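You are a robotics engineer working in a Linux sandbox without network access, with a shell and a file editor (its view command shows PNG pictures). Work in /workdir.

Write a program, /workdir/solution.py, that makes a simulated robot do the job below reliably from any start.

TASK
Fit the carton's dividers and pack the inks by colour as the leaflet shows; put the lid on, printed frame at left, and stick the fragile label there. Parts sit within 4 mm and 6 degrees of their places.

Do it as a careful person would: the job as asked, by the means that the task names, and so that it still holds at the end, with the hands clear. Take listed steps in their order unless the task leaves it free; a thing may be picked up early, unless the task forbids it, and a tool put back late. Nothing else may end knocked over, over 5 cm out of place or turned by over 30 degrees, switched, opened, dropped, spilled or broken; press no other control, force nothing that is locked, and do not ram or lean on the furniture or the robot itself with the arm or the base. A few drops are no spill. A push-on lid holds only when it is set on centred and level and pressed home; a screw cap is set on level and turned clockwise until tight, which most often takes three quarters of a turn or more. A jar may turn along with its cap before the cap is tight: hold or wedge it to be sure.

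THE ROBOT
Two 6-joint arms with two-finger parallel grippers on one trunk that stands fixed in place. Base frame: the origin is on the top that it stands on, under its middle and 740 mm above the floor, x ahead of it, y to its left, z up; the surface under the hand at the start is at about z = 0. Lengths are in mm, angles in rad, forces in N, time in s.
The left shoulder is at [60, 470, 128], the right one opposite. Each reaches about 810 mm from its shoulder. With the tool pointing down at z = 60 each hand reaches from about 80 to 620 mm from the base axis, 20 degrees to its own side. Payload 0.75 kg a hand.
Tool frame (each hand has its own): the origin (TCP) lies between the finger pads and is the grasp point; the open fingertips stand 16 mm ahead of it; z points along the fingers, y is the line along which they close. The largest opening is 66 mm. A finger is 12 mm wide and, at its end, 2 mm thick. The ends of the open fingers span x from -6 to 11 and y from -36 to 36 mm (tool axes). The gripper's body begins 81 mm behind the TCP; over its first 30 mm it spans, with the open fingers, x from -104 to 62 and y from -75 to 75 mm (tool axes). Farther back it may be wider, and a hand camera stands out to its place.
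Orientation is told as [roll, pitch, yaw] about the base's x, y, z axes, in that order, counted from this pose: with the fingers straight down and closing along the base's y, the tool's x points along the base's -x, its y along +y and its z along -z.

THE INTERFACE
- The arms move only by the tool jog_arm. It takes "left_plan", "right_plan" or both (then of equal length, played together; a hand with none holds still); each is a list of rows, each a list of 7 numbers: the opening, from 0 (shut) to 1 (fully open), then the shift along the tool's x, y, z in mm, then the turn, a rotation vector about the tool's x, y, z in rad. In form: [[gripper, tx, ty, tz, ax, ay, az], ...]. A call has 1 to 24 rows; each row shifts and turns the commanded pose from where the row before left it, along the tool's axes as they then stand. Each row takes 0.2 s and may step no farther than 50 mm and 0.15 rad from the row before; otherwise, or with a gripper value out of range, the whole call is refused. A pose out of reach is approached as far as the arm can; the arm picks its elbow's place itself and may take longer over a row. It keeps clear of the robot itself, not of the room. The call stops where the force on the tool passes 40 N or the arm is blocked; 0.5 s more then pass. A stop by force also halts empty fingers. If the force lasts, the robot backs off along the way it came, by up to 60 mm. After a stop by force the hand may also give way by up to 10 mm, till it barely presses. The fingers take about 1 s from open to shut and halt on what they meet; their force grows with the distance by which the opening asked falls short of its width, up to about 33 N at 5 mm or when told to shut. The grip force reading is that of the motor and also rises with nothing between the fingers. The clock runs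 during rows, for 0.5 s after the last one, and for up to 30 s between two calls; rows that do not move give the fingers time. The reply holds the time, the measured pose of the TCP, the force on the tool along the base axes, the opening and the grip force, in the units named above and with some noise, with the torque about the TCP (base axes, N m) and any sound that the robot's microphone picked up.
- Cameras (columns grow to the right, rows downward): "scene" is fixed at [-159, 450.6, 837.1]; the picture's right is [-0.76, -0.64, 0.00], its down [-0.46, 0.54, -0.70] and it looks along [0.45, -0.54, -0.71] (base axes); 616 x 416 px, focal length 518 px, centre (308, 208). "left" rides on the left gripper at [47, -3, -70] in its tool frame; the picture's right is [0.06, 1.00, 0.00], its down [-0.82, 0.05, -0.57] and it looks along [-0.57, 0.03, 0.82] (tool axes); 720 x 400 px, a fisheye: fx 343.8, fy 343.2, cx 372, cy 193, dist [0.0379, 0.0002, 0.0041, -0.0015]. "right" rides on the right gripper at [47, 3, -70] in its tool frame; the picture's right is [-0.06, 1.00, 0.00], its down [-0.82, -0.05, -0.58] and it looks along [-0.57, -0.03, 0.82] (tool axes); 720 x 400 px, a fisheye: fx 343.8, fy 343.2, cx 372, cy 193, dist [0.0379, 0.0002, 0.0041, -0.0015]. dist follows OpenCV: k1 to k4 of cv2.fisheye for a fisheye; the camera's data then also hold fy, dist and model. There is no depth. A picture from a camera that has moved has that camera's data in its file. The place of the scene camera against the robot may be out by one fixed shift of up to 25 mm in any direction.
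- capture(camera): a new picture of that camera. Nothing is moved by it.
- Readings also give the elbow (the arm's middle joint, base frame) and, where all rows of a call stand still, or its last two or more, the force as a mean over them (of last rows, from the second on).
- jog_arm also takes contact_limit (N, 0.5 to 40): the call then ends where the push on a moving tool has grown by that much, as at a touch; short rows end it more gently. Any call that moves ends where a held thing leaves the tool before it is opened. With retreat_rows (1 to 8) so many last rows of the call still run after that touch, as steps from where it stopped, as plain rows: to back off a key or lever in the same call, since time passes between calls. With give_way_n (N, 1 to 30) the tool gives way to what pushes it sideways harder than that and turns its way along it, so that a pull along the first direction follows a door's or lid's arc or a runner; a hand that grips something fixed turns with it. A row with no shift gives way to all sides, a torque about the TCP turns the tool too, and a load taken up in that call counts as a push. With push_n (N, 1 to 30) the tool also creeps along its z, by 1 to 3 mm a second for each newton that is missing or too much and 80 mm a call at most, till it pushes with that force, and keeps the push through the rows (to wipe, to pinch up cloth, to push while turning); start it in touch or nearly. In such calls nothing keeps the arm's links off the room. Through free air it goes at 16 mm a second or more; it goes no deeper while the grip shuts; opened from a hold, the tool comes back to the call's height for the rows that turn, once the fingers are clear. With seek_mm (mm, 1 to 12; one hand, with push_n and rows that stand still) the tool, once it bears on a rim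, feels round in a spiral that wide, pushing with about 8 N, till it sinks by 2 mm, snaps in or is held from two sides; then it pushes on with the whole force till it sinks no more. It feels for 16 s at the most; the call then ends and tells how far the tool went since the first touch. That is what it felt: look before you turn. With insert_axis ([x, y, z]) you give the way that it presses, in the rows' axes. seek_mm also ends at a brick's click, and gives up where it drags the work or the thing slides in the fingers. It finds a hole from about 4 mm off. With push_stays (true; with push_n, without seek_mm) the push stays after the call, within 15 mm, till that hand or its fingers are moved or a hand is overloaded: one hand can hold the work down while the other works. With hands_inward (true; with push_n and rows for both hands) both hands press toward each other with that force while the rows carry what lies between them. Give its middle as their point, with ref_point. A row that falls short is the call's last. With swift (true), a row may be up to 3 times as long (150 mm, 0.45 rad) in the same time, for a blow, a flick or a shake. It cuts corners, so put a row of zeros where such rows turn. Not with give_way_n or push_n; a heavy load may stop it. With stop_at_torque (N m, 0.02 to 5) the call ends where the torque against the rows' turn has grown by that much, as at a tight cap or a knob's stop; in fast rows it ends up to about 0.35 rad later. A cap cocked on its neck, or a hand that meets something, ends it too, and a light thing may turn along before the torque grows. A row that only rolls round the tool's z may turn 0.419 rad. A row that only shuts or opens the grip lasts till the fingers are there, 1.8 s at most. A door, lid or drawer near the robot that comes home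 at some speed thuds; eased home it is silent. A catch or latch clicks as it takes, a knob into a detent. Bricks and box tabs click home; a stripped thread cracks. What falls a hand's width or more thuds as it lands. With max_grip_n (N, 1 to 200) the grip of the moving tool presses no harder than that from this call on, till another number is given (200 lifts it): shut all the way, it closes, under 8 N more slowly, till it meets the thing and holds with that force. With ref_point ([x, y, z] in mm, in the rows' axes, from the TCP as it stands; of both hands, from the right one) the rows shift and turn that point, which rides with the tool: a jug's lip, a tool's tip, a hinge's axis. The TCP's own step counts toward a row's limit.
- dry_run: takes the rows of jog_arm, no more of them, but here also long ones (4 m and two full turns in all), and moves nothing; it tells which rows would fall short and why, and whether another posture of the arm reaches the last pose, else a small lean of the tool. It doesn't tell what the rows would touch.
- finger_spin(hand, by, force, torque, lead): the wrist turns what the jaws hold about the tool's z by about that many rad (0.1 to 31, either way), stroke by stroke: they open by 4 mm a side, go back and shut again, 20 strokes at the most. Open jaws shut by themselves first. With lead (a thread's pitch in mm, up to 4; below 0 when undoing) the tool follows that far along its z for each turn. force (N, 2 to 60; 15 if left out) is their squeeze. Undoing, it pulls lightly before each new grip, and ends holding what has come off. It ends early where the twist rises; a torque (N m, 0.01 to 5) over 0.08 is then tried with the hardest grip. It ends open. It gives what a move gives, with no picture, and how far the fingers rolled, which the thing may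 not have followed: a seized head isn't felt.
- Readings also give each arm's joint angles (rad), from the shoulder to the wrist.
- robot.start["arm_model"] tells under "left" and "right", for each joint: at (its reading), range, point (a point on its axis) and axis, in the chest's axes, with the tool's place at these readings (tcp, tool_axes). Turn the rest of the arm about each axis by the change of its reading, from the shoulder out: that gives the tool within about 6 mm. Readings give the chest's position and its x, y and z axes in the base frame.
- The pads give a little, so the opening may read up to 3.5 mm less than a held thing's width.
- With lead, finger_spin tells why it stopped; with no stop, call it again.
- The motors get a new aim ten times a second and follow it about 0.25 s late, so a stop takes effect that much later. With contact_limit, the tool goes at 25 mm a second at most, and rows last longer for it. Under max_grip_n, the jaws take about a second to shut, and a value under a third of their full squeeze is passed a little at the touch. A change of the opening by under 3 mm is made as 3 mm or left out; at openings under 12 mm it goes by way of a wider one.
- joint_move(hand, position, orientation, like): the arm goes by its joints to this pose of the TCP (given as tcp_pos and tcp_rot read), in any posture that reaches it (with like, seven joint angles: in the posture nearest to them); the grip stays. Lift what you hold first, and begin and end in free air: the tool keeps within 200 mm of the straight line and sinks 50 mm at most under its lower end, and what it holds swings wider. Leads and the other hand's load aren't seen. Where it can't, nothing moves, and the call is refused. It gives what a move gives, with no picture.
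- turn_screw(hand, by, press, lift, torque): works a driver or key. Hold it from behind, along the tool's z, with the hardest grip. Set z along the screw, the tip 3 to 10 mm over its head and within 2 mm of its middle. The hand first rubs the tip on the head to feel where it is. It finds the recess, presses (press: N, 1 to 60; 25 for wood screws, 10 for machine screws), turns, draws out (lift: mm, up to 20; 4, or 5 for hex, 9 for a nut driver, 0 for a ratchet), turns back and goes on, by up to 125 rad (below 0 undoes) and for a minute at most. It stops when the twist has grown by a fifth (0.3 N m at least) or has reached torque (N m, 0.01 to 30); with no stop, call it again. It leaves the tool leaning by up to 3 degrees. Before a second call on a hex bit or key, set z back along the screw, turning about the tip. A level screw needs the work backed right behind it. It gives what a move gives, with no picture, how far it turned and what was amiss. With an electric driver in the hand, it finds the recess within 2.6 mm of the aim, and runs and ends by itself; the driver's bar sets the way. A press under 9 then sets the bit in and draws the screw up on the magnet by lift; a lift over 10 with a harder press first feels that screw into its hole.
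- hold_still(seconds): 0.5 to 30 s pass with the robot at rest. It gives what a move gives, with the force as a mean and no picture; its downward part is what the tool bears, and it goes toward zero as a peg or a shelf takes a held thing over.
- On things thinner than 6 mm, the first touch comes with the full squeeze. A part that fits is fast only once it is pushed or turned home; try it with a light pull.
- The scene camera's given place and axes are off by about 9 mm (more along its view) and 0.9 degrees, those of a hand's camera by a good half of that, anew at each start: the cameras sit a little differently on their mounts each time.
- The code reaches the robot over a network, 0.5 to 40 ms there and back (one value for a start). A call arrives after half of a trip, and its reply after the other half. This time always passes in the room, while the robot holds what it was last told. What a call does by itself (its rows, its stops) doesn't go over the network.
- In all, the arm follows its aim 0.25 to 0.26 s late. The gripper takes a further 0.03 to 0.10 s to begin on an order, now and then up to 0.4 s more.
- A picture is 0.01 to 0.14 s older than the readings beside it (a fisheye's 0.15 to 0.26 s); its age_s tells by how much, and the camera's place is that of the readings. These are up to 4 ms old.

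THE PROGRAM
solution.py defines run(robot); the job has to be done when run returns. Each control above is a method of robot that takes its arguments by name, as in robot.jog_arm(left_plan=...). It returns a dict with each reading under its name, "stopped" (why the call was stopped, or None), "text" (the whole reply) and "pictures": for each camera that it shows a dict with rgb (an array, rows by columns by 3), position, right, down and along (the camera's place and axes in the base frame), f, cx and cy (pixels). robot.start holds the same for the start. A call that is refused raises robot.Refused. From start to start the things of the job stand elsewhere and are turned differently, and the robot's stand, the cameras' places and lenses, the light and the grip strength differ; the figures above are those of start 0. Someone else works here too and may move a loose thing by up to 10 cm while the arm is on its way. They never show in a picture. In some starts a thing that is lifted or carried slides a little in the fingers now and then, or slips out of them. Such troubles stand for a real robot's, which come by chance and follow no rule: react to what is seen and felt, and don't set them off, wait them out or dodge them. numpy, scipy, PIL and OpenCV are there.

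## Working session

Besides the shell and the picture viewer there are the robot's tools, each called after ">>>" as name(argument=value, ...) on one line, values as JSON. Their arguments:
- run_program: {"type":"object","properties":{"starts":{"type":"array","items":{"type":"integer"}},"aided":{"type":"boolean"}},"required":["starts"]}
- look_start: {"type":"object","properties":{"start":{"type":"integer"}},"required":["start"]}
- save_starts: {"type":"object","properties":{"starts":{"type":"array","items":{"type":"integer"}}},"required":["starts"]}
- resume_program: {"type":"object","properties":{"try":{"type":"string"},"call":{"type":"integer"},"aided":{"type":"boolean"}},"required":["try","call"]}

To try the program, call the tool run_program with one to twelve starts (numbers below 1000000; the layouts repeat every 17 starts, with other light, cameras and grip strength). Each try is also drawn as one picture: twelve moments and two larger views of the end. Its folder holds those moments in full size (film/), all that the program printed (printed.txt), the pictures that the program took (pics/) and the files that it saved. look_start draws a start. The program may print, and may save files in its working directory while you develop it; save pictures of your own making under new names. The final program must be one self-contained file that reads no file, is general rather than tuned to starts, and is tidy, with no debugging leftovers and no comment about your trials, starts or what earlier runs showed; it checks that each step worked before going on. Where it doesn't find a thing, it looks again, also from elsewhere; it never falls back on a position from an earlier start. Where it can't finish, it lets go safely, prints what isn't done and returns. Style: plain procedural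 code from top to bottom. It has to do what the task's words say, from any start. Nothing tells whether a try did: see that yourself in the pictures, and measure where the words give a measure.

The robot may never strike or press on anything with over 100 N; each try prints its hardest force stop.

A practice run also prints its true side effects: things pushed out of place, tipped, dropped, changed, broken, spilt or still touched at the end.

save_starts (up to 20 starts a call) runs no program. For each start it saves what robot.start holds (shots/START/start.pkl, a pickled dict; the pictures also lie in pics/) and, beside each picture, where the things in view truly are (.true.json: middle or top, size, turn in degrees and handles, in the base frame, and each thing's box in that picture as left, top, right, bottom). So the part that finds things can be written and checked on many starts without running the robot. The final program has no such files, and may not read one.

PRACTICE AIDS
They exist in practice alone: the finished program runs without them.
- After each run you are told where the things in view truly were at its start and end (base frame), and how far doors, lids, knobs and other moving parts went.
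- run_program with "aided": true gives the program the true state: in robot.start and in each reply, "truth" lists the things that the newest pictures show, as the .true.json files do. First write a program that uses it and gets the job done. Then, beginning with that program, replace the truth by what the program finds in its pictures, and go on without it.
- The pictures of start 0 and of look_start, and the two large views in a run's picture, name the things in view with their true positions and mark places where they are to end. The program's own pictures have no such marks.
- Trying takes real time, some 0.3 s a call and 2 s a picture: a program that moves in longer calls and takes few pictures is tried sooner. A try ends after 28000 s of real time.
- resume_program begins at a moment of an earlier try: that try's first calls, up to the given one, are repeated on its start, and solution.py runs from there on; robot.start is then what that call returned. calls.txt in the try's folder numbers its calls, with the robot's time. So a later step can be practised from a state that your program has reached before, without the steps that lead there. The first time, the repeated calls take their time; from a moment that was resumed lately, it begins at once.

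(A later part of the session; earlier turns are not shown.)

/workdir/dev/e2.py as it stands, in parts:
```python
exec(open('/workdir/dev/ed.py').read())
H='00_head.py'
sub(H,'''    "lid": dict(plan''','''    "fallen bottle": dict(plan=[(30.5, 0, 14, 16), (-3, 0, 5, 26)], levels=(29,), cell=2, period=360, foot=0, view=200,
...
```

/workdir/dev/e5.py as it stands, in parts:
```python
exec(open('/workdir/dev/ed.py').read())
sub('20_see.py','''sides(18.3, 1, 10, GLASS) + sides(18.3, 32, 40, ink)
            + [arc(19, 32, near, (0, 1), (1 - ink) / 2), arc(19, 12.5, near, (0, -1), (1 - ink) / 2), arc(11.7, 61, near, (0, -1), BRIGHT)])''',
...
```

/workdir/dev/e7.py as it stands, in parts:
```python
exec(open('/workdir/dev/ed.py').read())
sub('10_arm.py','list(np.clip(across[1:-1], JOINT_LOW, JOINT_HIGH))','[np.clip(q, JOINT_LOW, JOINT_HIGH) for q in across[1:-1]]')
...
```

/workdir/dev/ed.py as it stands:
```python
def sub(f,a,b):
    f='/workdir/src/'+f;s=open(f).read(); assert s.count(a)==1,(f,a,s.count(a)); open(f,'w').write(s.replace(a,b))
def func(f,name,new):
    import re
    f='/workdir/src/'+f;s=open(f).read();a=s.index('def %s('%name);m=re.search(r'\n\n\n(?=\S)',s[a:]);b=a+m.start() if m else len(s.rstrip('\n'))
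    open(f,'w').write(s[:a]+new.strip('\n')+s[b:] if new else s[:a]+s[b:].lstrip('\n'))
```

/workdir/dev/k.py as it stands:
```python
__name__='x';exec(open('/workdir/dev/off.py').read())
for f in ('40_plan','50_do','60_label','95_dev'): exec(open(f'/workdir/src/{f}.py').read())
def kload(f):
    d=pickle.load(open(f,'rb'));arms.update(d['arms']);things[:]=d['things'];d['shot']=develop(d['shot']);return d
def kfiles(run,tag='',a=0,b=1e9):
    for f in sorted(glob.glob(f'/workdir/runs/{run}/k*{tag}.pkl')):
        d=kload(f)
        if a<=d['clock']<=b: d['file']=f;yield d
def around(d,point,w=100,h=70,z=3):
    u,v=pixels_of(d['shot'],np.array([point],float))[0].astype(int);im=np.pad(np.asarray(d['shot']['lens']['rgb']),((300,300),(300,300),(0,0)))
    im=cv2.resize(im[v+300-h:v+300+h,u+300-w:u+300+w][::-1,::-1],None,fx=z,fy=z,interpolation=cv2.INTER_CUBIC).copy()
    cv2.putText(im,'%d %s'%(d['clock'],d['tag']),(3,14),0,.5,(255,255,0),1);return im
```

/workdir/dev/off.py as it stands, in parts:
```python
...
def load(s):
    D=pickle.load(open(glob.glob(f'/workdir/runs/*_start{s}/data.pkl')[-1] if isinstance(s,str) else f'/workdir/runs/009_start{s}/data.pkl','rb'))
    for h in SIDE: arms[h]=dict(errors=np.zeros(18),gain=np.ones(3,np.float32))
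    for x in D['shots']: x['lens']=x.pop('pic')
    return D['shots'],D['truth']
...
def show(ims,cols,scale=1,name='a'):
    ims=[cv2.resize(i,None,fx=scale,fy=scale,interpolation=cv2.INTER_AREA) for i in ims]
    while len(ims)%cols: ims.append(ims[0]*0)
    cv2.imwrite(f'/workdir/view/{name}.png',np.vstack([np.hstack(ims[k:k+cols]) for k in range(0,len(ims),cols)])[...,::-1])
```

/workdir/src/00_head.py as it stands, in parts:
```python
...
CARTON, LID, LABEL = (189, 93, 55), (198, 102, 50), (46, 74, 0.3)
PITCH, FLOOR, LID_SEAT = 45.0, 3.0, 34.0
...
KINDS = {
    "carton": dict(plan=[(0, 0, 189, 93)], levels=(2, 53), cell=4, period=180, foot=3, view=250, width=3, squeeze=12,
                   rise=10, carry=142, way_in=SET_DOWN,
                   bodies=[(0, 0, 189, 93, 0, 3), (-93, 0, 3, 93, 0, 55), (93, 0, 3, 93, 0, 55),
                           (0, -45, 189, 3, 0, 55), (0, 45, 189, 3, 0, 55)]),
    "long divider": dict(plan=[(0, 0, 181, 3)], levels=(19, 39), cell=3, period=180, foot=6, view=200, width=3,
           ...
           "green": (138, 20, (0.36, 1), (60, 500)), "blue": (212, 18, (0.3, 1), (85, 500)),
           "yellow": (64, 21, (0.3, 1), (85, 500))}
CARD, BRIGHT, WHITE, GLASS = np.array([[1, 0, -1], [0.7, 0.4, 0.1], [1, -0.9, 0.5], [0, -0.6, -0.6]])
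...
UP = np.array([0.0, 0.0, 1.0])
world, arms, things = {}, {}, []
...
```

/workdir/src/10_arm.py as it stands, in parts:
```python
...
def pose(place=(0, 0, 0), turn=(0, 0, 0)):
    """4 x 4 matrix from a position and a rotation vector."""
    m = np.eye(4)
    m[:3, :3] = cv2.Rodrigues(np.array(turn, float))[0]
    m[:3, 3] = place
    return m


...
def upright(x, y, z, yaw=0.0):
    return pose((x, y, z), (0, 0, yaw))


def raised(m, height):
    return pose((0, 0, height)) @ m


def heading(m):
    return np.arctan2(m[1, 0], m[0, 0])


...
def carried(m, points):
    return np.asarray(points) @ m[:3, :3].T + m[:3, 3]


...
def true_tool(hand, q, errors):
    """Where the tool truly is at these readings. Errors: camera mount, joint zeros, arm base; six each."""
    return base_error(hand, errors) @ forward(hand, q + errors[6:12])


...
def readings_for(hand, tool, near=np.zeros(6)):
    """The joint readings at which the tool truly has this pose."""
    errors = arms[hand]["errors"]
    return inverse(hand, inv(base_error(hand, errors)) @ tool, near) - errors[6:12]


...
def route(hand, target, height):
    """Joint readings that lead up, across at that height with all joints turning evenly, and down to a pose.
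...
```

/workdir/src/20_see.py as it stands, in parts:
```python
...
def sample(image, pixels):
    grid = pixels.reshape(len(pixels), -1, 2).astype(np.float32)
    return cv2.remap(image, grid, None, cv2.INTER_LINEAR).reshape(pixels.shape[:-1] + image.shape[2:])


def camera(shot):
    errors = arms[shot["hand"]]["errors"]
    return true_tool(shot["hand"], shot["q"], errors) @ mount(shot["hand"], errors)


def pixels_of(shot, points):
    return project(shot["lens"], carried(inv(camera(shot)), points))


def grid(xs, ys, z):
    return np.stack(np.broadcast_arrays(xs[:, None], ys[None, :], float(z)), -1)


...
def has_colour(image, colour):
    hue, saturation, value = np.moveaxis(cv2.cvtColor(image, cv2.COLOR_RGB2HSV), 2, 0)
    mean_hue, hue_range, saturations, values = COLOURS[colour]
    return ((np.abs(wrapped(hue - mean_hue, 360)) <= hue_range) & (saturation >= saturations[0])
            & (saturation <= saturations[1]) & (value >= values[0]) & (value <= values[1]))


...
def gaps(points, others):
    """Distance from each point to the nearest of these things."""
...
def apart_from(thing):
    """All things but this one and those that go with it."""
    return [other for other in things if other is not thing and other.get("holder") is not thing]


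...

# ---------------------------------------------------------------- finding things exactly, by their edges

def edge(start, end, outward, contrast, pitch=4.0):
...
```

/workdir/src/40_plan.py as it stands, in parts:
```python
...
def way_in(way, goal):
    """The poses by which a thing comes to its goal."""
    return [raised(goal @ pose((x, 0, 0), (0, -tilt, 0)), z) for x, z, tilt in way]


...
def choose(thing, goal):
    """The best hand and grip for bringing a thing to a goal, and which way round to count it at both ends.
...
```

View /workdir/view/a.png

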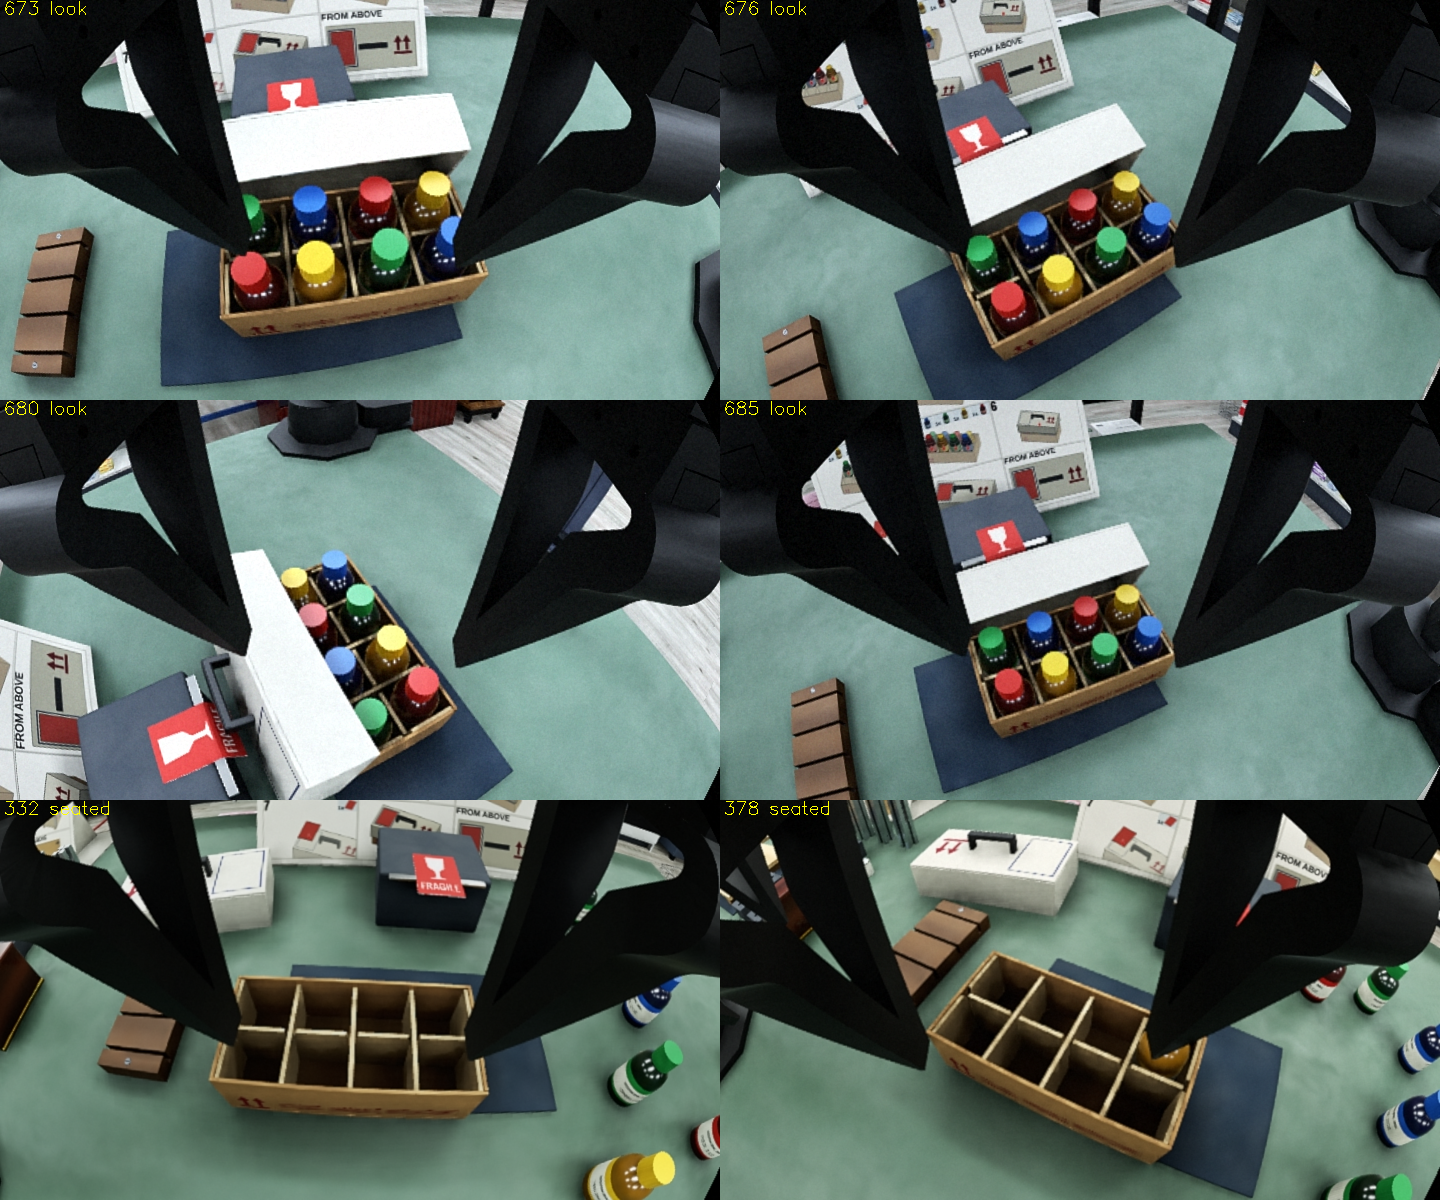

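```bash
cd /workdir && cat > dev/z7.py <<'E'
exec(open('/workdir/dev/k.py').read())
def log(*a): pass
for run,t0,t1,seat in (('032_start41',650,654,upright(0,0,LID_SEAT)),('032_start45',385,394,upright(22.5,22.5,3))):
    d=list(kfiles(run,'hover',t0,t1))[-1];thing=[x for x in things if x['kind']==d['thing']['kind'] and np.allclose(x['pose'],d['thing']['pose'])][0]
    C=[x for x in things if x['kind']=='carton'][0]
    plan=choose(thing,C['pose']@seat);h=plan['hand'];T=raised(thing['pose']@plan['turn from']@plan['grip'],10)
    q=readings_for(h,T);joints=lambda hand:q;held=inv(plan['grip'])
    k=KINDS[thing['kind']];path=route(h,way_in(k['way_in'],C['pose']@seat@plan['turn to'])[0]@plan['grip'],k['carry'])
    print(run,h,len(path))
    for i,r in enumerate(path):
        P=true_tool(h,r,arms[h]['errors'])@held
        _, _, length, width, rounding, _ = k["bodies"][0]
        foot=carried(P,grid(np.linspace(-0.5, 0.5, 9) * length, np.linspace(-0.5, 0.5, 5) * width, 0))
        print(i,P[:3,3].round(),'tilt %.0f yaw %.0f low %.0f room %.0f'%(np.degrees(np.arccos(P[2,2])),np.degrees(heading(P)),foot[...,2].min(),gaps(foot,apart_from(thing)).min()),r)
E
python3 dev/z7.py; grep -n " 6[5-7][0-9]\.[0-9] s" runs/032_start41/calls.txt | cut -c1-60;  grep -n " \(39[0-9]\|40[01]\)\.[0-9] s" runs/032_start45/calls.txt | cut -c1-60; grep -h SLIPPED -B2 runs/02[4-9]_*/log.txt runs/03*/log.txt | grep -v "^--" | cut -c1-140
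```

```text
032_start41 left 44
0 [477. 380.  32.] tilt 0 yaw 28 low 32 room 62 [-0.21  0.28  1.6  -0.07  1.22  2.44]
1 [477. 380.  54.] tilt 0 yaw 28 low 54 room 69 [-0.21  0.26  1.55 -0.07  1.28  2.44]
2 [477. 380.  76.] tilt nan yaw 28 low 76 room 82 [-0.21  0.25  1.5  -0.07  1.35  2.44]
3 [477. 380.  98.] tilt 0 yaw 28 low 98 room 98 [-0.21  0.24  1.44 -0.07  1.42  2.44]
4 [477. 369.  98.] tilt 0 yaw 34 low 98 room 93 [-0.23  0.25  1.42 -0.07  1.43  2.31]
5 [476. 358.  99.] tilt 0 yaw 40 low 99 room 88 [-0.26  0.26  1.41 -0.07  1.43  2.17]
6 [476. 347.  99.] tilt 0 yaw 46 low 99 room 89 [-0.28  0.27  1.39 -0.07  1.44  2.04]
7 [475. 337.  99.] tilt 0 yaw 52 low 99 room 91 [-0.3   0.27  1.38 -0.07  1.44  1.91]
8 [474. 326. 100.] tilt 0 yaw 59 low 100 room 93 [-0.33  0.28  1.36 -0.07  1.45  1.77]
9 [472. 315. 100.] tilt 0 yaw 65 low 100 room 98 [-0.35  0.29  1.35 -0.07  1.45  1.64]
10 [470. 303. 100.] tilt 0 yaw 71 low 100 room 106 [-0.38  0.3   1.33 -0.07  1.46  1.51]
11 [468. 292. 101.] tilt 0 yaw 77 low 101 room 110 [-0.4   0.31  1.32 -0.07  1.46  1.38]
12 [465. 281. 101.] tilt 0 yaw 83 low 101 room 103 [-0.43  0.32  1.31 -0.07  1.47  1.24]
13 [462. 270. 101.] tilt 0 yaw 90 low 101 room 97 [-0.45  0.33  1.29 -0.07  1.48  1.11]
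14 [459. 259. 101.] tilt 0 yaw 96 low 101 room 82 [-0.48  0.34  1.28 -0.07  1.48  0.98]
15 [455. 248. 101.] tilt 0 yaw 102 low 101 room 68 [-0.5   0.35  1.26 -0.07  1.49  0.84]
16 [451. 237. 101.] tilt 0 yaw 108 low 101 room 56 [-0.53  0.36  1.25 -0.07  1.49  0.71]
17 [447. 226. 102.] tilt 0 yaw 114 low 102 room 46 [-0.55  0.37  1.23 -0.07  1.5   0.58]
18 [443. 215. 102.] tilt 0 yaw 121 low 102 room 37 [-0.58  0.38  1.22 -0.07  1.5   0.45]
19 [438. 204. 102.] tilt 0 yaw 127 low 102 room 31 [-0.6   0.38  1.2  -0.07  1.51  0.31]
20 [433. 193. 102.] tilt 0 yaw 133 low 102 room 28 [-0.63  0.39  1.19 -0.07  1.51  0.18]
21 [427. 182. 102.] tilt 0 yaw 139 low 102 room 27 [-0.65  0.4   1.17 -0.07  1.52  0.05]
22 [422. 171. 102.] tilt 0 yaw 145 low 102 room 27 [-0.68  0.41  1.16 -0.07  1.52 -0.09]
23 [416. 160. 102.] tilt 0 yaw 152 low 102 room 27 [-0.7   0.42  1.15 -0.06  1.53 -0.22]
24 [409. 150. 102.] tilt 0 yaw 158 low 102 room 27 [-0.73  0.43  1.13 -0.06  1.53 -0.35]
25 [403. 139. 102.] tilt 0 yaw 164 low 102 room 27 [-0.75  0.44  1.12 -0.06  1.54 -0.48]
26 [396. 129. 102.] tilt 0 yaw 170 low 102 room 27 [-0.77  0.45  1.1  -0.06  1.55 -0.62]
27 [389. 119. 102.] tilt 0 yaw 176 low 102 room 19 [-0.8   0.46  1.09 -0.06  1.55 -0.75]
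28 [382. 109. 102.] tilt 0 yaw -177 low 102 room 18 [-0.82  0.47  1.07 -0.06  1.56 -0.88]
29 [374.  99. 101.] tilt 0 yaw -171 low 101 room 17 [-0.85  0.48  1.06 -0.06  1.56 -1.02]
30 [366.  89. 101.] tilt 0 yaw -165 low 101 room 17 [-0.87  0.48  1.04 -0.06  1.57 -1.15]
31 [358.  80. 101.] tilt 0 yaw -159 low 101 room 17 [-0.9   0.49  1.03 -0.06  1.57 -1.28]
32 [349.  70. 101.] tilt 0 yaw -153 low 101 room 17 [-0.92  0.5   1.01 -0.06  1.58 -1.41]
33 [341.  61. 101.] tilt 0 yaw -147 low 101 room 17 [-0.95  0.51  1.   -0.06  1.58 -1.55]
34 [332.  52. 100.] tilt 0 yaw -140 low 100 room 16 [-0.97  0.52  0.99 -0.06  1.59 -1.68]
35 [323.  44. 100.] tilt 0 yaw -134 low 100 room 16 [-1.    0.53  0.97 -0.06  1.59 -1.81]
36 [313.  35. 100.] tilt 0 yaw -128 low 100 room 16 [-1.02  0.54  0.96 -0.06  1.6  -1.95]
37 [304.  27. 100.] tilt 0 yaw -122 low 100 room 16 [-1.05  0.55  0.94 -0.06  1.6  -2.08]
38 [294.  20.  99.] tilt 0 yaw -116 low 99 room 15 [-1.07  0.56  0.93 -0.06  1.61 -2.21]
39 [284.  12.  99.] tilt 0 yaw -109 low 99 room 15 [-1.1   0.57  0.91 -0.06  1.62 -2.34]
40 [273.   5.  99.] tilt 0 yaw -103 low 99 room 15 [-1.12  0.58  0.9  -0.06  1.62 -2.48]
41 [263.  -2.  98.] tilt 0 yaw -97 low 98 room 14 [-1.15  0.58  0.88 -0.06  1.63 -2.61]
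42 [252.  -9.  98.] tilt nan yaw -91 low 98 room 14 [-1.17  0.59  0.87 -0.06  1.63 -2.74]
43 [252.  -9.  98.] tilt nan yaw -91 low 98 room 14 [-1.17  0.59  0.87 -0.06  1.63 -2.74]
032_start45 right 14
0 [ 481. -178.   31.] tilt 0 yaw 20 low 31 room 69 [ 0.61  0.43  1.37 -0.01  1.13  0.3 ]
1 [ 481. -178.   53.] tilt 0 yaw 20 low 53 room 69 [ 0.61  0.42  1.33 -0.01  1.2   0.3 ]
2 [ 481. -178.   74.] tilt 0 yaw 20 low 74 room 72 [ 0.61  0.41  1.27 -0.01  1.26  0.29]
3 [ 481. -178.   96.] tilt 0 yaw 20 low 96 room 78 [ 0.61  0.4   1.21 -0.01  1.33  0.29]
4 [ 466. -153.   96.] tilt 0 yaw 23 low 96 room 55 [ 0.67  0.41  1.19 -0.01  1.34  0.29]
5 [ 450. -128.   96.] tilt 0 yaw 27 low 96 room 34 [ 0.73  0.42  1.17 -0.01  1.35  0.29]
6 [ 432. -104.   97.] tilt 0 yaw 30 low 97 room 23 [ 0.79  0.44  1.15 -0.01  1.36  0.29]
7 [413. -81.  97.] tilt 0 yaw 33 low 97 room 27 [ 0.84  0.45  1.13 -0.01  1.37  0.28]
8 [392. -59.  97.] tilt 0 yaw 37 low 97 room 31 [ 0.9   0.46  1.1  -0.01  1.37  0.28]
9 [370. -39.  98.] tilt 0 yaw 40 low 98 room 50 [ 0.96  0.47  1.08 -0.01  1.38  0.28]
10 [346. -19.  98.] tilt 0 yaw 43 low 98 room 42 [ 1.01  0.49  1.06 -0.01  1.39  0.28]
11 [321.  -1.  98.] tilt 0 yaw 47 low 98 room 30 [ 1.07  0.5   1.04 -0.01  1.4   0.28]
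12 [296.  16.  98.] tilt 0 yaw 50 low 98 room 36 [ 1.13  0.51  1.02 -0.01  1.41  0.28]
13 [296.  16.  98.] tilt 0 yaw 50 low 98 room 36 [ 1.13  0.51  1.02 -0.01  1.41  0.28]
423:423 651.7 s jog_arm
424:424 651.7 s capture
425:425 653.1 s jog_arm
426:426 654.5 s jog_arm
427:427 655.8 s jog_arm
428:428 657.4 s jog_arm
429:429 658.5 s jog_arm
430:430 663.9 s jog_arm
431:431 668.7 s jog_arm
432:432 668.7 s capture
433:433 673.9 s jog_arm
434:434 673.9 s capture
435:435 676.1 s jog_arm
436:436 676.1 s capture
230:230 391.2 s jog_arm
231:231 392.6 s jog_arm
232:232 394.5 s jog_arm
233:233 395.6 s jog_arm
234:234 399.5 s jog_arm
235:235 399.5 s capture
  522 take blue ink right mark 23 lean 0.0 22.0 [ 1.3 -0.1  2.3]
  525 STOP right stopped in row 6 (right hand): the held thing left the tool; the commanded pose is now the measured one
  525 SLIPPED blue ink [ 494.3 -415.   102.5] [ 502.9 -443.4    0. ]
  512 take green ink right mark 21 lean 0.0 21.8 [ 0.9 -1.1  0. ]
  518 STOP right stopped in row 6 (right hand): the held thing left the tool; the commanded pose is now the measured one
  518 SLIPPED green ink [ 497.9 -246.4  100.3] [ 504.5 -262.5    0. ]
  523 take blue ink right mark 23 lean 0.0 22.0 [ 0.4 -0.2  0.2]
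  525 STOP right stopped in row 5 (right hand): the held thing left the tool; the commanded pose is now the measured one
  525 SLIPPED blue ink [ 438.9 -171.1   97.8] [ 440.6 -170.8    0. ]
  404 take blue ink right mark 21 lean 0.2 21.9 [-2.1 -1.2 -0.1]
  407 STOP right stopped in row 5 (right hand): the held thing left the tool; the commanded pose is now the measured one
  407 SLIPPED blue ink (array([ 186.7, -100.8,  101.2]), array([ 179.4, -108.1,    0. ]))
  379 take red ink right mark 23 lean 0.0 22.3 [-0.6  0.3  0.8]
  382 STOP right stopped in row 5 (right hand): the held thing left the tool; the commanded pose is now the measured one
  382 SLIPPED red ink (array([ 277.6, -516.3,  101.5]), array([ 272.4, -519.7,    0. ]))
  478 take green ink right mark 23 lean 0.0 21.9 [-0.9  1.2  0.1]
  480 STOP right stopped in row 5 (right hand): the held thing left the tool; the commanded pose is now the measured one
  480 SLIPPED green ink (array([ 169.7, -289.3,   94.4]), array([ 173.9, -288.2,    0. ]))
  259     blocked true-est [0.5 8.  4.6] yaw -0 tilt 17 | carton [-1.3  0.4  0.5]
  263 STOP left stopped in row 5 (left hand): the held thing left the tool; the commanded pose is now the measured one
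  263 SLIPPED long divider (array([241.4,  39.9, 106.7]), array([322.6, 236.1,   6. ]))
  657 take lid left mark 21 lean 0.0 10.8 [ 0.4 -1.8  1.5]
  669 STOP left stopped in row 19 (left hand): the held thing left the tool; the commanded pose is now the measured one
  669 SLIPPED lid (array([255.9,  -9.6, 101. ]), array([476.6, 379.8,   0. ]))
  532 take green ink right mark 22 lean 0.0 23.4 [-0.1 -0.1 -0.2]
  540 STOP right stopped in row 5 (right hand): the held thing left the tool; the commanded pose is now the measured one
  540 SLIPPED green ink (array([ 508.2, -223.4,   95.6]), array([ 516.3, -226.9,    0. ]))
  394 take red ink right mark 21 lean 0.2 22.1 [-1.1 -0.1  0.4]
  400 STOP right stopped in row 15 (right hand): the held thing left the tool; the commanded pose is now the measured one
  400 SLIPPED red ink (array([291.2,  16.4, 103.4]), array([ 480.8, -178.3,    0. ]))/workdir/dev/z7.py:14: RuntimeWarning: invalid value encountered in arccos
  print(i,P[:3,3].round(),'tilt %.0f yaw %.0f low %.0f room %.0f'%(np.degrees(np.arccos(P[2,2])),np.degrees(heading(P)),foot[...,2].min(),gaps(foot,apart_from(thing)).min()),r)
```

```bash
cd /workdir && for s in 46 48 59; do echo "== $s"; grep -B5 -A4 "BLOCKED.*ink" runs/032_start$s/log.txt | grep -v "refresh\|^--\|hover" | cut -c1-120; done; echo; grep -h "take long" -A60 runs/032_start{56,43,46,64,41}/log.txt | grep "step\|BLOCKED l\|take long\|e0" | awk '/take long/{printf "\n"} {sub(/^ *[0-9]+ +/,""); sub(/step/,""); printf "%s ", substr($0,1,24)}' | cut -c1-420
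```

```text
== 46
  481 take green ink right mark 18 lean 0.4 22.1 [-1.4  0.   0. ]
  486     over true-est [-1.1 -3.  -0.5] yaw 0 tilt 1 | carton [ 3.   1.  -0.5]
  490       e0 [-0.8 -0.   0.4]
  493    lower end [5.1 5.4] height 45.4
  494 BLOCKED green ink
  494     blocked true-est [-2.1 -5.  -0.2] yaw 0 tilt 4 | carton [ 3.   1.  -0.5]
  497     over true-est [-1.6 -4.2 -0.1] yaw 0 tilt 6 | carton [ 2.9  1.1 -0.5]
  501       e0 [-0.9  0.3  1.9]
  504    lower end [0.3 6.2] height 45.3
  504 BLOCKED green ink
  504     blocked true-est [-1.4 -5.2 -0.2] yaw 0 tilt 7 | carton [ 2.9  1.1 -0.5]
  506 NOTE put back green ink
  516    lower end [4.8 1.6] height 2.2
== 48
  489 take green ink right mark 9 lean 0.6 22.0 [-0.2  1.3 -0.8]
  502     over true-est [-0.5 -2.8 -9.9] yaw 0 tilt 11 | carton [ 1.3 -1.9 -0.5]
  507       e0 [-0.2  0.6  2.7]
  508    lower end [-0.9  1.9] height 54.7
  509 BLOCKED green ink
  509     blocked true-est [-0.5 -2.8 -9.5] yaw 0 tilt 9 | carton [ 1.3 -1.9 -0.5]
  512     over true-est [-0.9 -3.1 -9.9] yaw 0 tilt 10 | carton [ 1.4 -1.1 -0.5]
  516       e0 [-1.6  1.1 -0.7]
  521       e0 [-2.6  0.9  3.3]
  526       e0 [-0.3  0.6  0.3]
  528    lower end [0.  2.4] height 55.0
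  528 BLOCKED green ink
  528     blocked true-est [ 0.3 -3.4 -9.8] yaw 0 tilt 9 | carton [ 1.4 -1.1 -0.5]
  530 NOTE put back green ink
  544    lower end [2.3 0.1] height 12.1
  552    lower end [-0.   2.6] height 11.3
== 59
  606 take red ink right mark 20 lean 0.2 22.0 [-0.8  0.1 -0.1]
  622     over true-est [0.8 2.4 2.2] yaw 0 tilt 1 | carton [ 2.1 -1.2 -0.5]
  627       e0 [0.5 0.7 1.4]
  629    lower end [0.5 0.9] height 45.8
  630 BLOCKED red ink
  630     blocked true-est [0.6 0.5 2.3] yaw 0 tilt 1 | carton [ 2.1 -0.2 -0.5]
  641     over true-est [1.9 1.7 2.2] yaw 0 tilt 1 | carton [ 1.4 -0.7 -0.5]
  645       e0 [ 0.1  0.5 -0.4]
  647    lower end [1.3 0.8] height 42.4
  648 BLOCKED red ink
  648     blocked true-est [1.8 0.9 2.2] yaw 0 tilt 1 | carton [ 1.4 -0.7 -0.5]
  650 NOTE put back red ink
  665    lower end [2.6 0.8] height -1.7


take long divider left m e0 [-1.1 -1.5  0.5] e0 [-1.8 -1.3 -0.9] e0 [-2.2 -0.7 -0.5]  [ 1.6 -0.4  2.2]  [1.9 0.3 1.6]  [2.4 0.1 1.5]  [ 1.5 -0.   2.1]  [ 3.7  3.1 36.4] BLOCKED long divider e0 [-0.9 -1.6  0.5] e0 [ 1.5  0.3 -0.5]  [2.3 0.5 0.1]  [1.7 0.5 0.6]  [0.5 0.  1.4]  [1.5 0.4 0.3]  [ 2.7  4.2 36.4] BLOCKED long divider e0 [ 0.7 -0.2  1.5]  [ 1.2 -0.4  1.5]  [-1.5 -1.2  0.6]  [-2.8 -1.5  0.6]  [-1.9 -2.7  1.6]
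take long divider left m e0 [ 0.8 -0.3  3.3]  [2.2 0.7 1.8]  [ 1.   0.8 -0. ]  [1.5 0.9 0.9]  [0.3 0.1 0.6]  [2.5 1.4 8.2] e0 [ 0.1 -0.5  0.3] e0 [ 1.3  0.2 -0.1] e0 [ 0.3 -0.6  0.7] e0 [ 0.4 -0.8  0.6] 
take long divider left m e0 [-1.1 -0.  -0.5]  [-1.3  0.1 -0.2]  [ 1.   1.5 -0.2]  [ 0.4  0.2 -0.5]  [0.6 0.  0. ]  [1.3 3.2 7.7] e0 [-0.  -1.5  4.7] e0 [-1.1  0.8 -3.2] e0 [0.5 0.6 0.9] e0 [ 1.1 -0.5  0.8] 
take long divider left m e0 [-0.3  1.  -2.1]  [ 0.7 -0.6  1.6]  [ 0.3 -0.4  1.5]  [ 0.1 -0.5  1.4]  [ 1.  -0.8  1.6]  [2.8 0.8 8.4] e0 [-0.3 -0.4  0.4] e0 [-0.7 -0.1 -2.3] e0 [-1.4 -0.2  0.3] e0 [-0.5  1.5 -1.1] 
take long divider left m e0 [ 1.5  0.7 -0.2]  [ 0.4 -0.3  0. ]  [-1.8  0.9 -0.9]  [-1.6 -0.2  0.2]  [-1.2 -0.5  0. ]  [0.5 1.3 8.5] e0 [0.2 1.  2.9] e0 [ 0.2  0.5 -0.1] e0 [ 0.6  0.  -0.4] e0 [-1.2  0.5 -0.7] 
```

```bash
cd /workdir && for s in 46 56 64 49; do echo "== $s"; grep -A32 "take label" runs/032_start$s/log.txt | grep -v "dab\|CHECK\| T " | cut -c1-130;  grep dab runs/032_start$s/log.txt | awk '{sub(/.*dab/,""); printf "%s",$0}'; echo; done
```

```text
== 46
  781 take label left mark 5 lean 1.4 0.2 [ 3.   0.4 -0.3]
  783     lifted true-est [-2.2  1.9  0.4] yaw 3 tilt 12 | carton [ 3.6 -1.4 -0.5]
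  790       refresh lid 0.80 0.80 moved 1.4
  790     before true-est [-1.4  2.2  0.2] yaw -1 tilt 27 | carton [ 3.6 -1.4 -0.5]
  790       in hand 0.81 [1.  1.5 1.9] 0.6448064816577407 azimuth 0.55
  794    laid [-0.8  2.3  1.   0.  -0.3  0.5]
  802    pin right [ 1.8 -0.2  1.6] [ 1.   0.6  1.1  0.4  1.2 -1.1]
  832    pin right [1.6 3.  1.6] [ 0.9  0.1  2.2  1.2  0.5 -1.6]
  841    pin left [ 0.5 -1.5  1.7] [-1.1  0.2  1.8 -0.   0.8 -0.1]
  901       refresh lid 0.90 0.90 moved 6.6
  901       seated 1.00 [-3.1  3.   2.  -0.9 -0.2  0.2]
  901     done true-est [-0.3  9.8  1.5] yaw 0 tilt 0 | carton [ 6.6 -7.4 -0.5]
 [ 0.  -0.7  1.5] [ 1.2 -1.8  1.7] [ 0.7 -0.   1.8] [2.5 0.  1.7] [-0.8 -0.1  1.8] [ 0.5 -0.9  1.7] [ 1.5 -2.4  1.8] [ 1.8 -0.9  1.7] [0.5 0.  1.7] [ 1.5 -2.1  1.7] [-0.2 -0.7  1.5] [ 0.8 -1.2  1.6] [-0.9 -1.5  1.3] [ 1.3 -2.   1.5]
== 56
  872 take label left mark 1 lean 1.4 0.3 [-0.2  0.2 -0.2]
  874     lifted true-est [-0.3  1.4  2.7] yaw 3 tilt 12 | carton [-1.2 -2.7 -0.5]
  881       refresh lid 0.76 0.76 moved 1.1
  881     before true-est [-0.1  1.6  1.9] yaw 1 tilt 26 | carton [-1.2 -2.7 -0.5]
  881       in hand 0.87 [2.6 0.1 0.8] 1.614728126418563 azimuth 0.30000000000000004
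  885    laid [ 0.5  2.1 -0.5 -0.  -0.1 -0.1]
  894    pin right [1.  0.9 2.4] [ 0.9  0.5  1.4  0.3  1.3 -1.7]
  928    pin right [3.  3.5 1.6] [ 0.6 -0.1  2.4  1.1  0.6 -1.8]
  938    pin left [-0.6 -1.7  1.9] [-1.2  0.5  1.2  0.   1.  -0.1]
  998       refresh lid 0.92 0.92 moved 4.5
  998       seated 1.00 [-0.3  2.7  1.3 -0.2  0.4  0.5]
  998     done true-est [-0.3  4.6  1.5] yaw 1 tilt 0 | carton [ 1.8 -6.7 -0.5]
 [ 4.1 -1.2  1.5] [ 3.2 -3.4  1.5] [ 0.5 -3.3  1.9] [-1.5 -2.9  1.7] [ 4.  -2.1  1.9] [-0.3 -3.3  1.6] [ 5.  -1.1  1.6] [-1.2 -1.9  1.6] [ 1.1 -1.8  1.6] [-3.1 -2.8  1.6] [ 1.  -1.9  1.7] [-0.3 -2.3  1.6] [ 3.7 -0.7  1.7] [-1.9 -3.1  1.5]
== 64
  778 take label right mark 5 lean 1.4 0.3 [0.2 1.  0.8]
  780     lifted true-est [-0.6  1.   0.4] yaw -2 tilt 12 | carton [-3.2 -0.6 -0.5]
  796       refresh lid 0.61 0.61 moved 0.7
  796     before true-est [-0.2 -0.2 -0.1] yaw 1 tilt 27 | carton [-3.2 -0.6 -0.5]
  796       in hand 0.86 [ 0.4 -0.7  2.1] 0.002493803929985434 azimuth 2.5915926535897933
  800    laid [ 0.7  0.8  0.9  0.1  0.2 -0.2]
  809    pin left [0.9 1.2 1.2] [-0.9  0.5  1.3 -0.4  1.4  1.7]
  841    pin right [4.1 2.7 1.6] [ 0.8  0.1  2.2  1.1  0.6 -1.7]
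  850    pin left [3.6 0.1 1.6] [-1.1  0.3  1.6  0.1  0.9 -0.1]
  910       refresh lid 0.93 0.93 moved 11.6
  910       seated 1.00 [-0.1  1.8  1.6 -0.4  0.1 -0. ]
  910     done true-est [-2.   7.3  1.5] yaw 0 tilt 0 | carton [ 0.8 -7.6 -0.5]
 [ 2.3 -0.1  1.5] [ 1.1 -2.   1.7] [ 0.6 -0.   1.5] [ 1.8 -1.4  1.6] [ 0.6 -2.1  1.5] [ 1.8 -3.5  1.5] [ 1.2 -2.5  1.6] [ 3.4 -1.5  1.4] [-0.2 -1.1  1. ] [ 1.5 -2.9  1.4] [-0.2 -0.5  0.8] [ 2.4 -1.3  0.9] [ 2.3 -1.9  1.5] [ 1.8 -2.6  1.4]
== 49
  711 take label right mark 3 lean 1.4 0.2 [ 0.7 -1.5 -0.9]
  713     lifted true-est [-1.9  0.2  0.8] yaw -2 tilt 13 | carton [ 3.5 -1.2 -0.5]
  726       refresh lid 0.53 0.53 moved 1.9
  726     before true-est [-0.6  0.7  0.2] yaw 1 tilt 27 | carton [ 3.5 -1.2 -0.5]
  726       in hand 0.88 [-0.8 -0.3  0.1] 0.6365789817136144 azimuth 2.5915926535897933
  730    laid [-1.1 -1.9  0.5 -0.4  0.2  0.3]
  746    pin left [ 0.4 -0.2  2.4] [-0.9  0.6  1.3 -0.1  1.8  2.7]
  781    pin right [2.  3.4 1.5] [ 1.   0.3  1.9  1.   0.5 -1.4]
  789    pin left [ 0.9 -1.3  1.8] [-1.   0.   2.   0.1  0.7 -0. ]
  849       refresh lid 0.91 0.91 moved 8.9
  849       seated 1.00 [-1.3 -1.2 -0.6  0.4  0.7 -1.8]
  849     done true-est [-5.1  8.9  1.5] yaw -3 tilt 0 | carton [ 7.5 -8.2 -0.5]
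 [ 1.3 -0.1  2. ] [ 2.6 -1.2  1.9] [ 0.5 -0.   1.6] [ 2.6 -0.6  1.7] [ 0.2 -3.   1.8] [ 1.5 -2.3  1.5] [ 1.6 -2.5  1.7] [-0.2 -1.5  2. ] [ 1.3 -2.7  1.8] [ 2.7 -1.4  1.8] [ 0.7 -1.3  1.8] [3.5 0.  1.7] [ 0.9 -1.4  1.6] [ 1.7 -0.8  1.7]
```

```bash
cd /workdir
cat > dev/z6.py <<'E'
exec(open('/workdir/dev/k.py').read())
ims=[]
for d in kfiles('032_start45','look',400,420):
    ims.append(around(d,(278,25,71),90,65,2))
    sh=d['shot'];m=np.zeros_like(sh['image'],np.uint8);m[has_colour(sh['image'],'red')]=(255,0,0);m[has_colour(sh['image'],'white')]=255
    sh['lens']['rgb']=m;ims.append(around(d,(278,25,71),90,65,2))
show(ims[::2]+ims[1::2],len(ims)//2,.8)
print([t for t in pickle.load(open('/workdir/runs/032_start45/data.pkl','rb'))['truth'] if 'red' in t['name']][0])
E
python3 dev/z6.py
```

```text
{'name': 'red ink bottle', 'centre': [479.0, -177.0, 39.0], 'size': [38.0, 38.0, 78.0], 'yaw': -48.0, 'tilt': 0, 'foot_top_z': [0.0, 78.0]}
```

View /workdir/view/a.png

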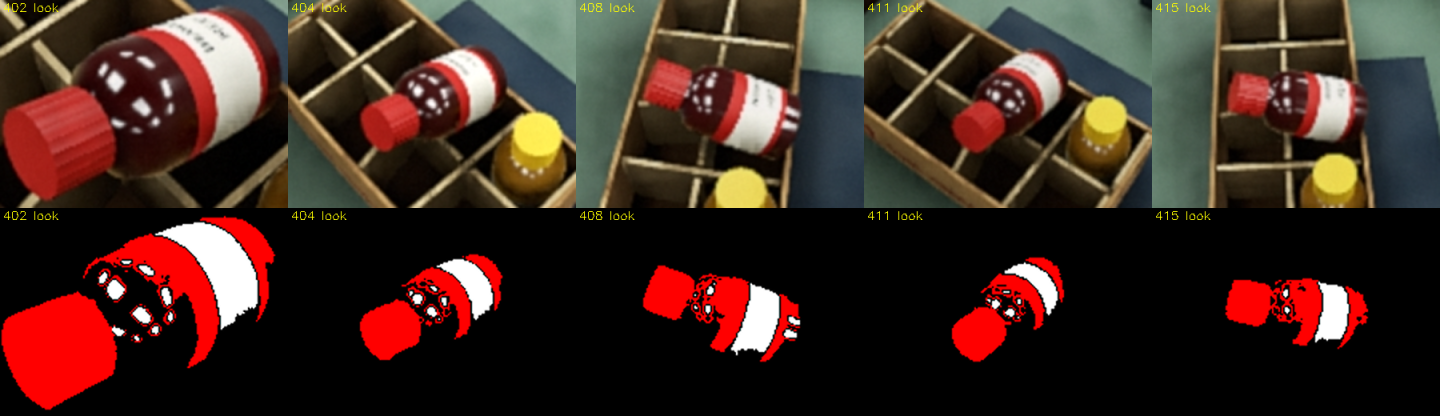

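```bash
cd /workdir && cat > dev/z2.py <<'E'
exec(open('/workdir/dev/ed.py').read())
sub('20_see.py','''# ---------------------------------------------------------------- finding things exactly, by their edges
''','''def skin(thing):
    """Points all over a bottle or the lid, their outward normals, and whether they are white or of its second colour."""
    if thing["kind"] == "lid":
        cube = np.array(list(np.ndindex(3, 3, 3))) - 1.0
        faces = [(0.94 * spot + 0.06 * out, out) for out in cube[norm(cube, axis=1) == 1] for spot in cube[cube @ out == 1]]
        rows = [[*((spot + UP) * LID / 2), *out, 1] for spot, out in faces if norm(spot - UP) > 0.1]
        return np.split(np.array(rows + [[x, 0, 75, *UP, 0] for x in (-26, -13, 0, 13, 26)]), (3, 6), 1)
    rings = [(11.7, 63, 0), (11.7, 69, 0), (11.7, 75, 0), (8, 78, 0), (19, 36, 0), (19, 29, 1), (19, 22, 1), (19, 15, 1)]
    rows = [[radius * x, radius * y, z, *(UP if radius < 10 else (x, y, 0)), white] for radius, z, white in rings
            for x, y in zip(np.cos(np.arange(8) * np.pi / 4), np.sin(np.arange(8) * np.pi / 4))]
    return np.split(np.array(rows), (3, 6), 1)


def search_askew(shots, thing):
    """The pose, at any tilt, in which a bottle or the lid fits the colours of several pictures best, and that fit
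    (1 at most). Many poses are tried; the best ones are varied by less and less."""
    (points, normals, white), is_lid, chance = skin(thing), thing["kind"] == "lid", np.random.default_rng(0)
    middle = UP * (52 if is_lid else 48)
    masks = [(2 * np.dstack([has_colour(shot["image"], colour) for colour in ("black" if is_lid else thing["colour"], "white")]) - 1)
             .astype(np.float32) * shot["free"][..., None] for shot in shots]
    places = np.c_[chance.normal(thing["pose"][:2, 3], 50, (12000, 2)), chance.uniform(10, 120, 12000)]
    turns = Rotation.from_rotvec(chance.normal(0, 0.5 if is_lid else 1.5, (12000, 3))) * Rotation.from_matrix(thing["pose"][:3, :3])
    for scale in 0.72 ** np.arange(10):
        spots, outward = (np.einsum("kij,nj->kni", turns.as_matrix(), local) for local in (points - middle, normals))
        agreement, total = 0, 0
        for shot, mask in zip(shots, masks):
            toward = camera(shot)[:3, 3] - places
            facing = np.clip(np.einsum("kni,ki->kn", outward, toward / norm(toward, axis=1)[:, None]), 0, 0.5)
            seen = sample(cv2.GaussianBlur(mask, (0, 0), 1.5 + 4 * scale), pixels_of(shot, spots + places[:, None]))
            agreement, total = agreement + np.sum(facing * np.where(white.T, seen[..., 1], seen[..., 0]), 1), total + facing.sum(1)
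        fit = np.where(gaps(places, apart_from(thing)) > (0 if is_lid else 8), agreement / total, -1)
        best = np.argsort(-fit)[:int(10 + 150 * scale)]
        found = pose(places[best[0]], turns[best[0]].as_rotvec()) @ pose(-middle), fit[best[0]]
        parents = np.resize(best, 3000)
        places = places[parents] + chance.normal(0, 9 * scale, (3000, 3))
        turns = Rotation.from_rotvec(chance.normal(0, (0.15 if is_lid else 0.35) * scale, (3000, 3))) * turns[parents]
    return found


# ---------------------------------------------------------------- finding things exactly, by their edges
''')
sub('00_head.py','''           "yellow": (64, 21, (0.3, 1), (85, 500))}''','''           "yellow": (64, 21, (0.3, 1), (85, 500)), "black": (0, 180, (0, 1), (0, 90))}''')
E
python3 dev/z2.py; cat > dev/z8.py <<'E'
exec(open('/workdir/dev/k.py').read())
def overlay(shots,thing,P):
    pts,nrm,w=skin(thing);ims=[]
    for sh in shots:
        im=np.asarray(sh['lens']['rgb']).copy();px=pixels_of(sh,carried(P,pts));f=(nrm@P[:3,:3].T)@(camera(sh)[:3,3]-P[:3,3])>0
        for u,k in zip(px[f],w[f,0]): cv2.circle(im,tuple(u.round().astype(int).tolist()),1,(255,0,255) if k else (0,255,255),-1)
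        u,v=px.mean(0).astype(int);r=130 if thing['kind']=='lid' else 65
        ims.append(cv2.resize(np.pad(im,((300,300),(300,300),(0,0)))[v+300-r:v+300+r,u+300-r:u+300+r][::-1,::-1],(260,260)))
    return ims
if len(sys.argv)<2:
  ims=[]
  for run,a,b in (('032_start45',400,420),('032_start41',670,690)):
    D=list(kfiles(run,'look',a,b));shots=[d['shot'] for d in D];d=D[-1]
    thing=[x for x in things if x['kind']==d['thing']['kind'] and np.allclose(x['pose'],d['thing']['pose'])][0]
    t=time.time();P,f=search_askew(shots,thing);print(time.time()-t,f,carried(P,UP*(37.5 if thing['kind']=='lid' else 39)),np.degrees(np.arccos(P[2,2])),np.degrees(heading(P)))
    ims+=overlay(shots,thing,P)
  show(ims,5)
E
python3 dev/z8.py
```

```text
1.8079609870910645 0.8049330326262739 [279.74  26.88  69.17] 64.08232926847914 -101.05954808098424
1.692939043045044 0.5998154399255574 [406.48 -26.7  135.85] 68.75665981165518 -171.92230040748242
```

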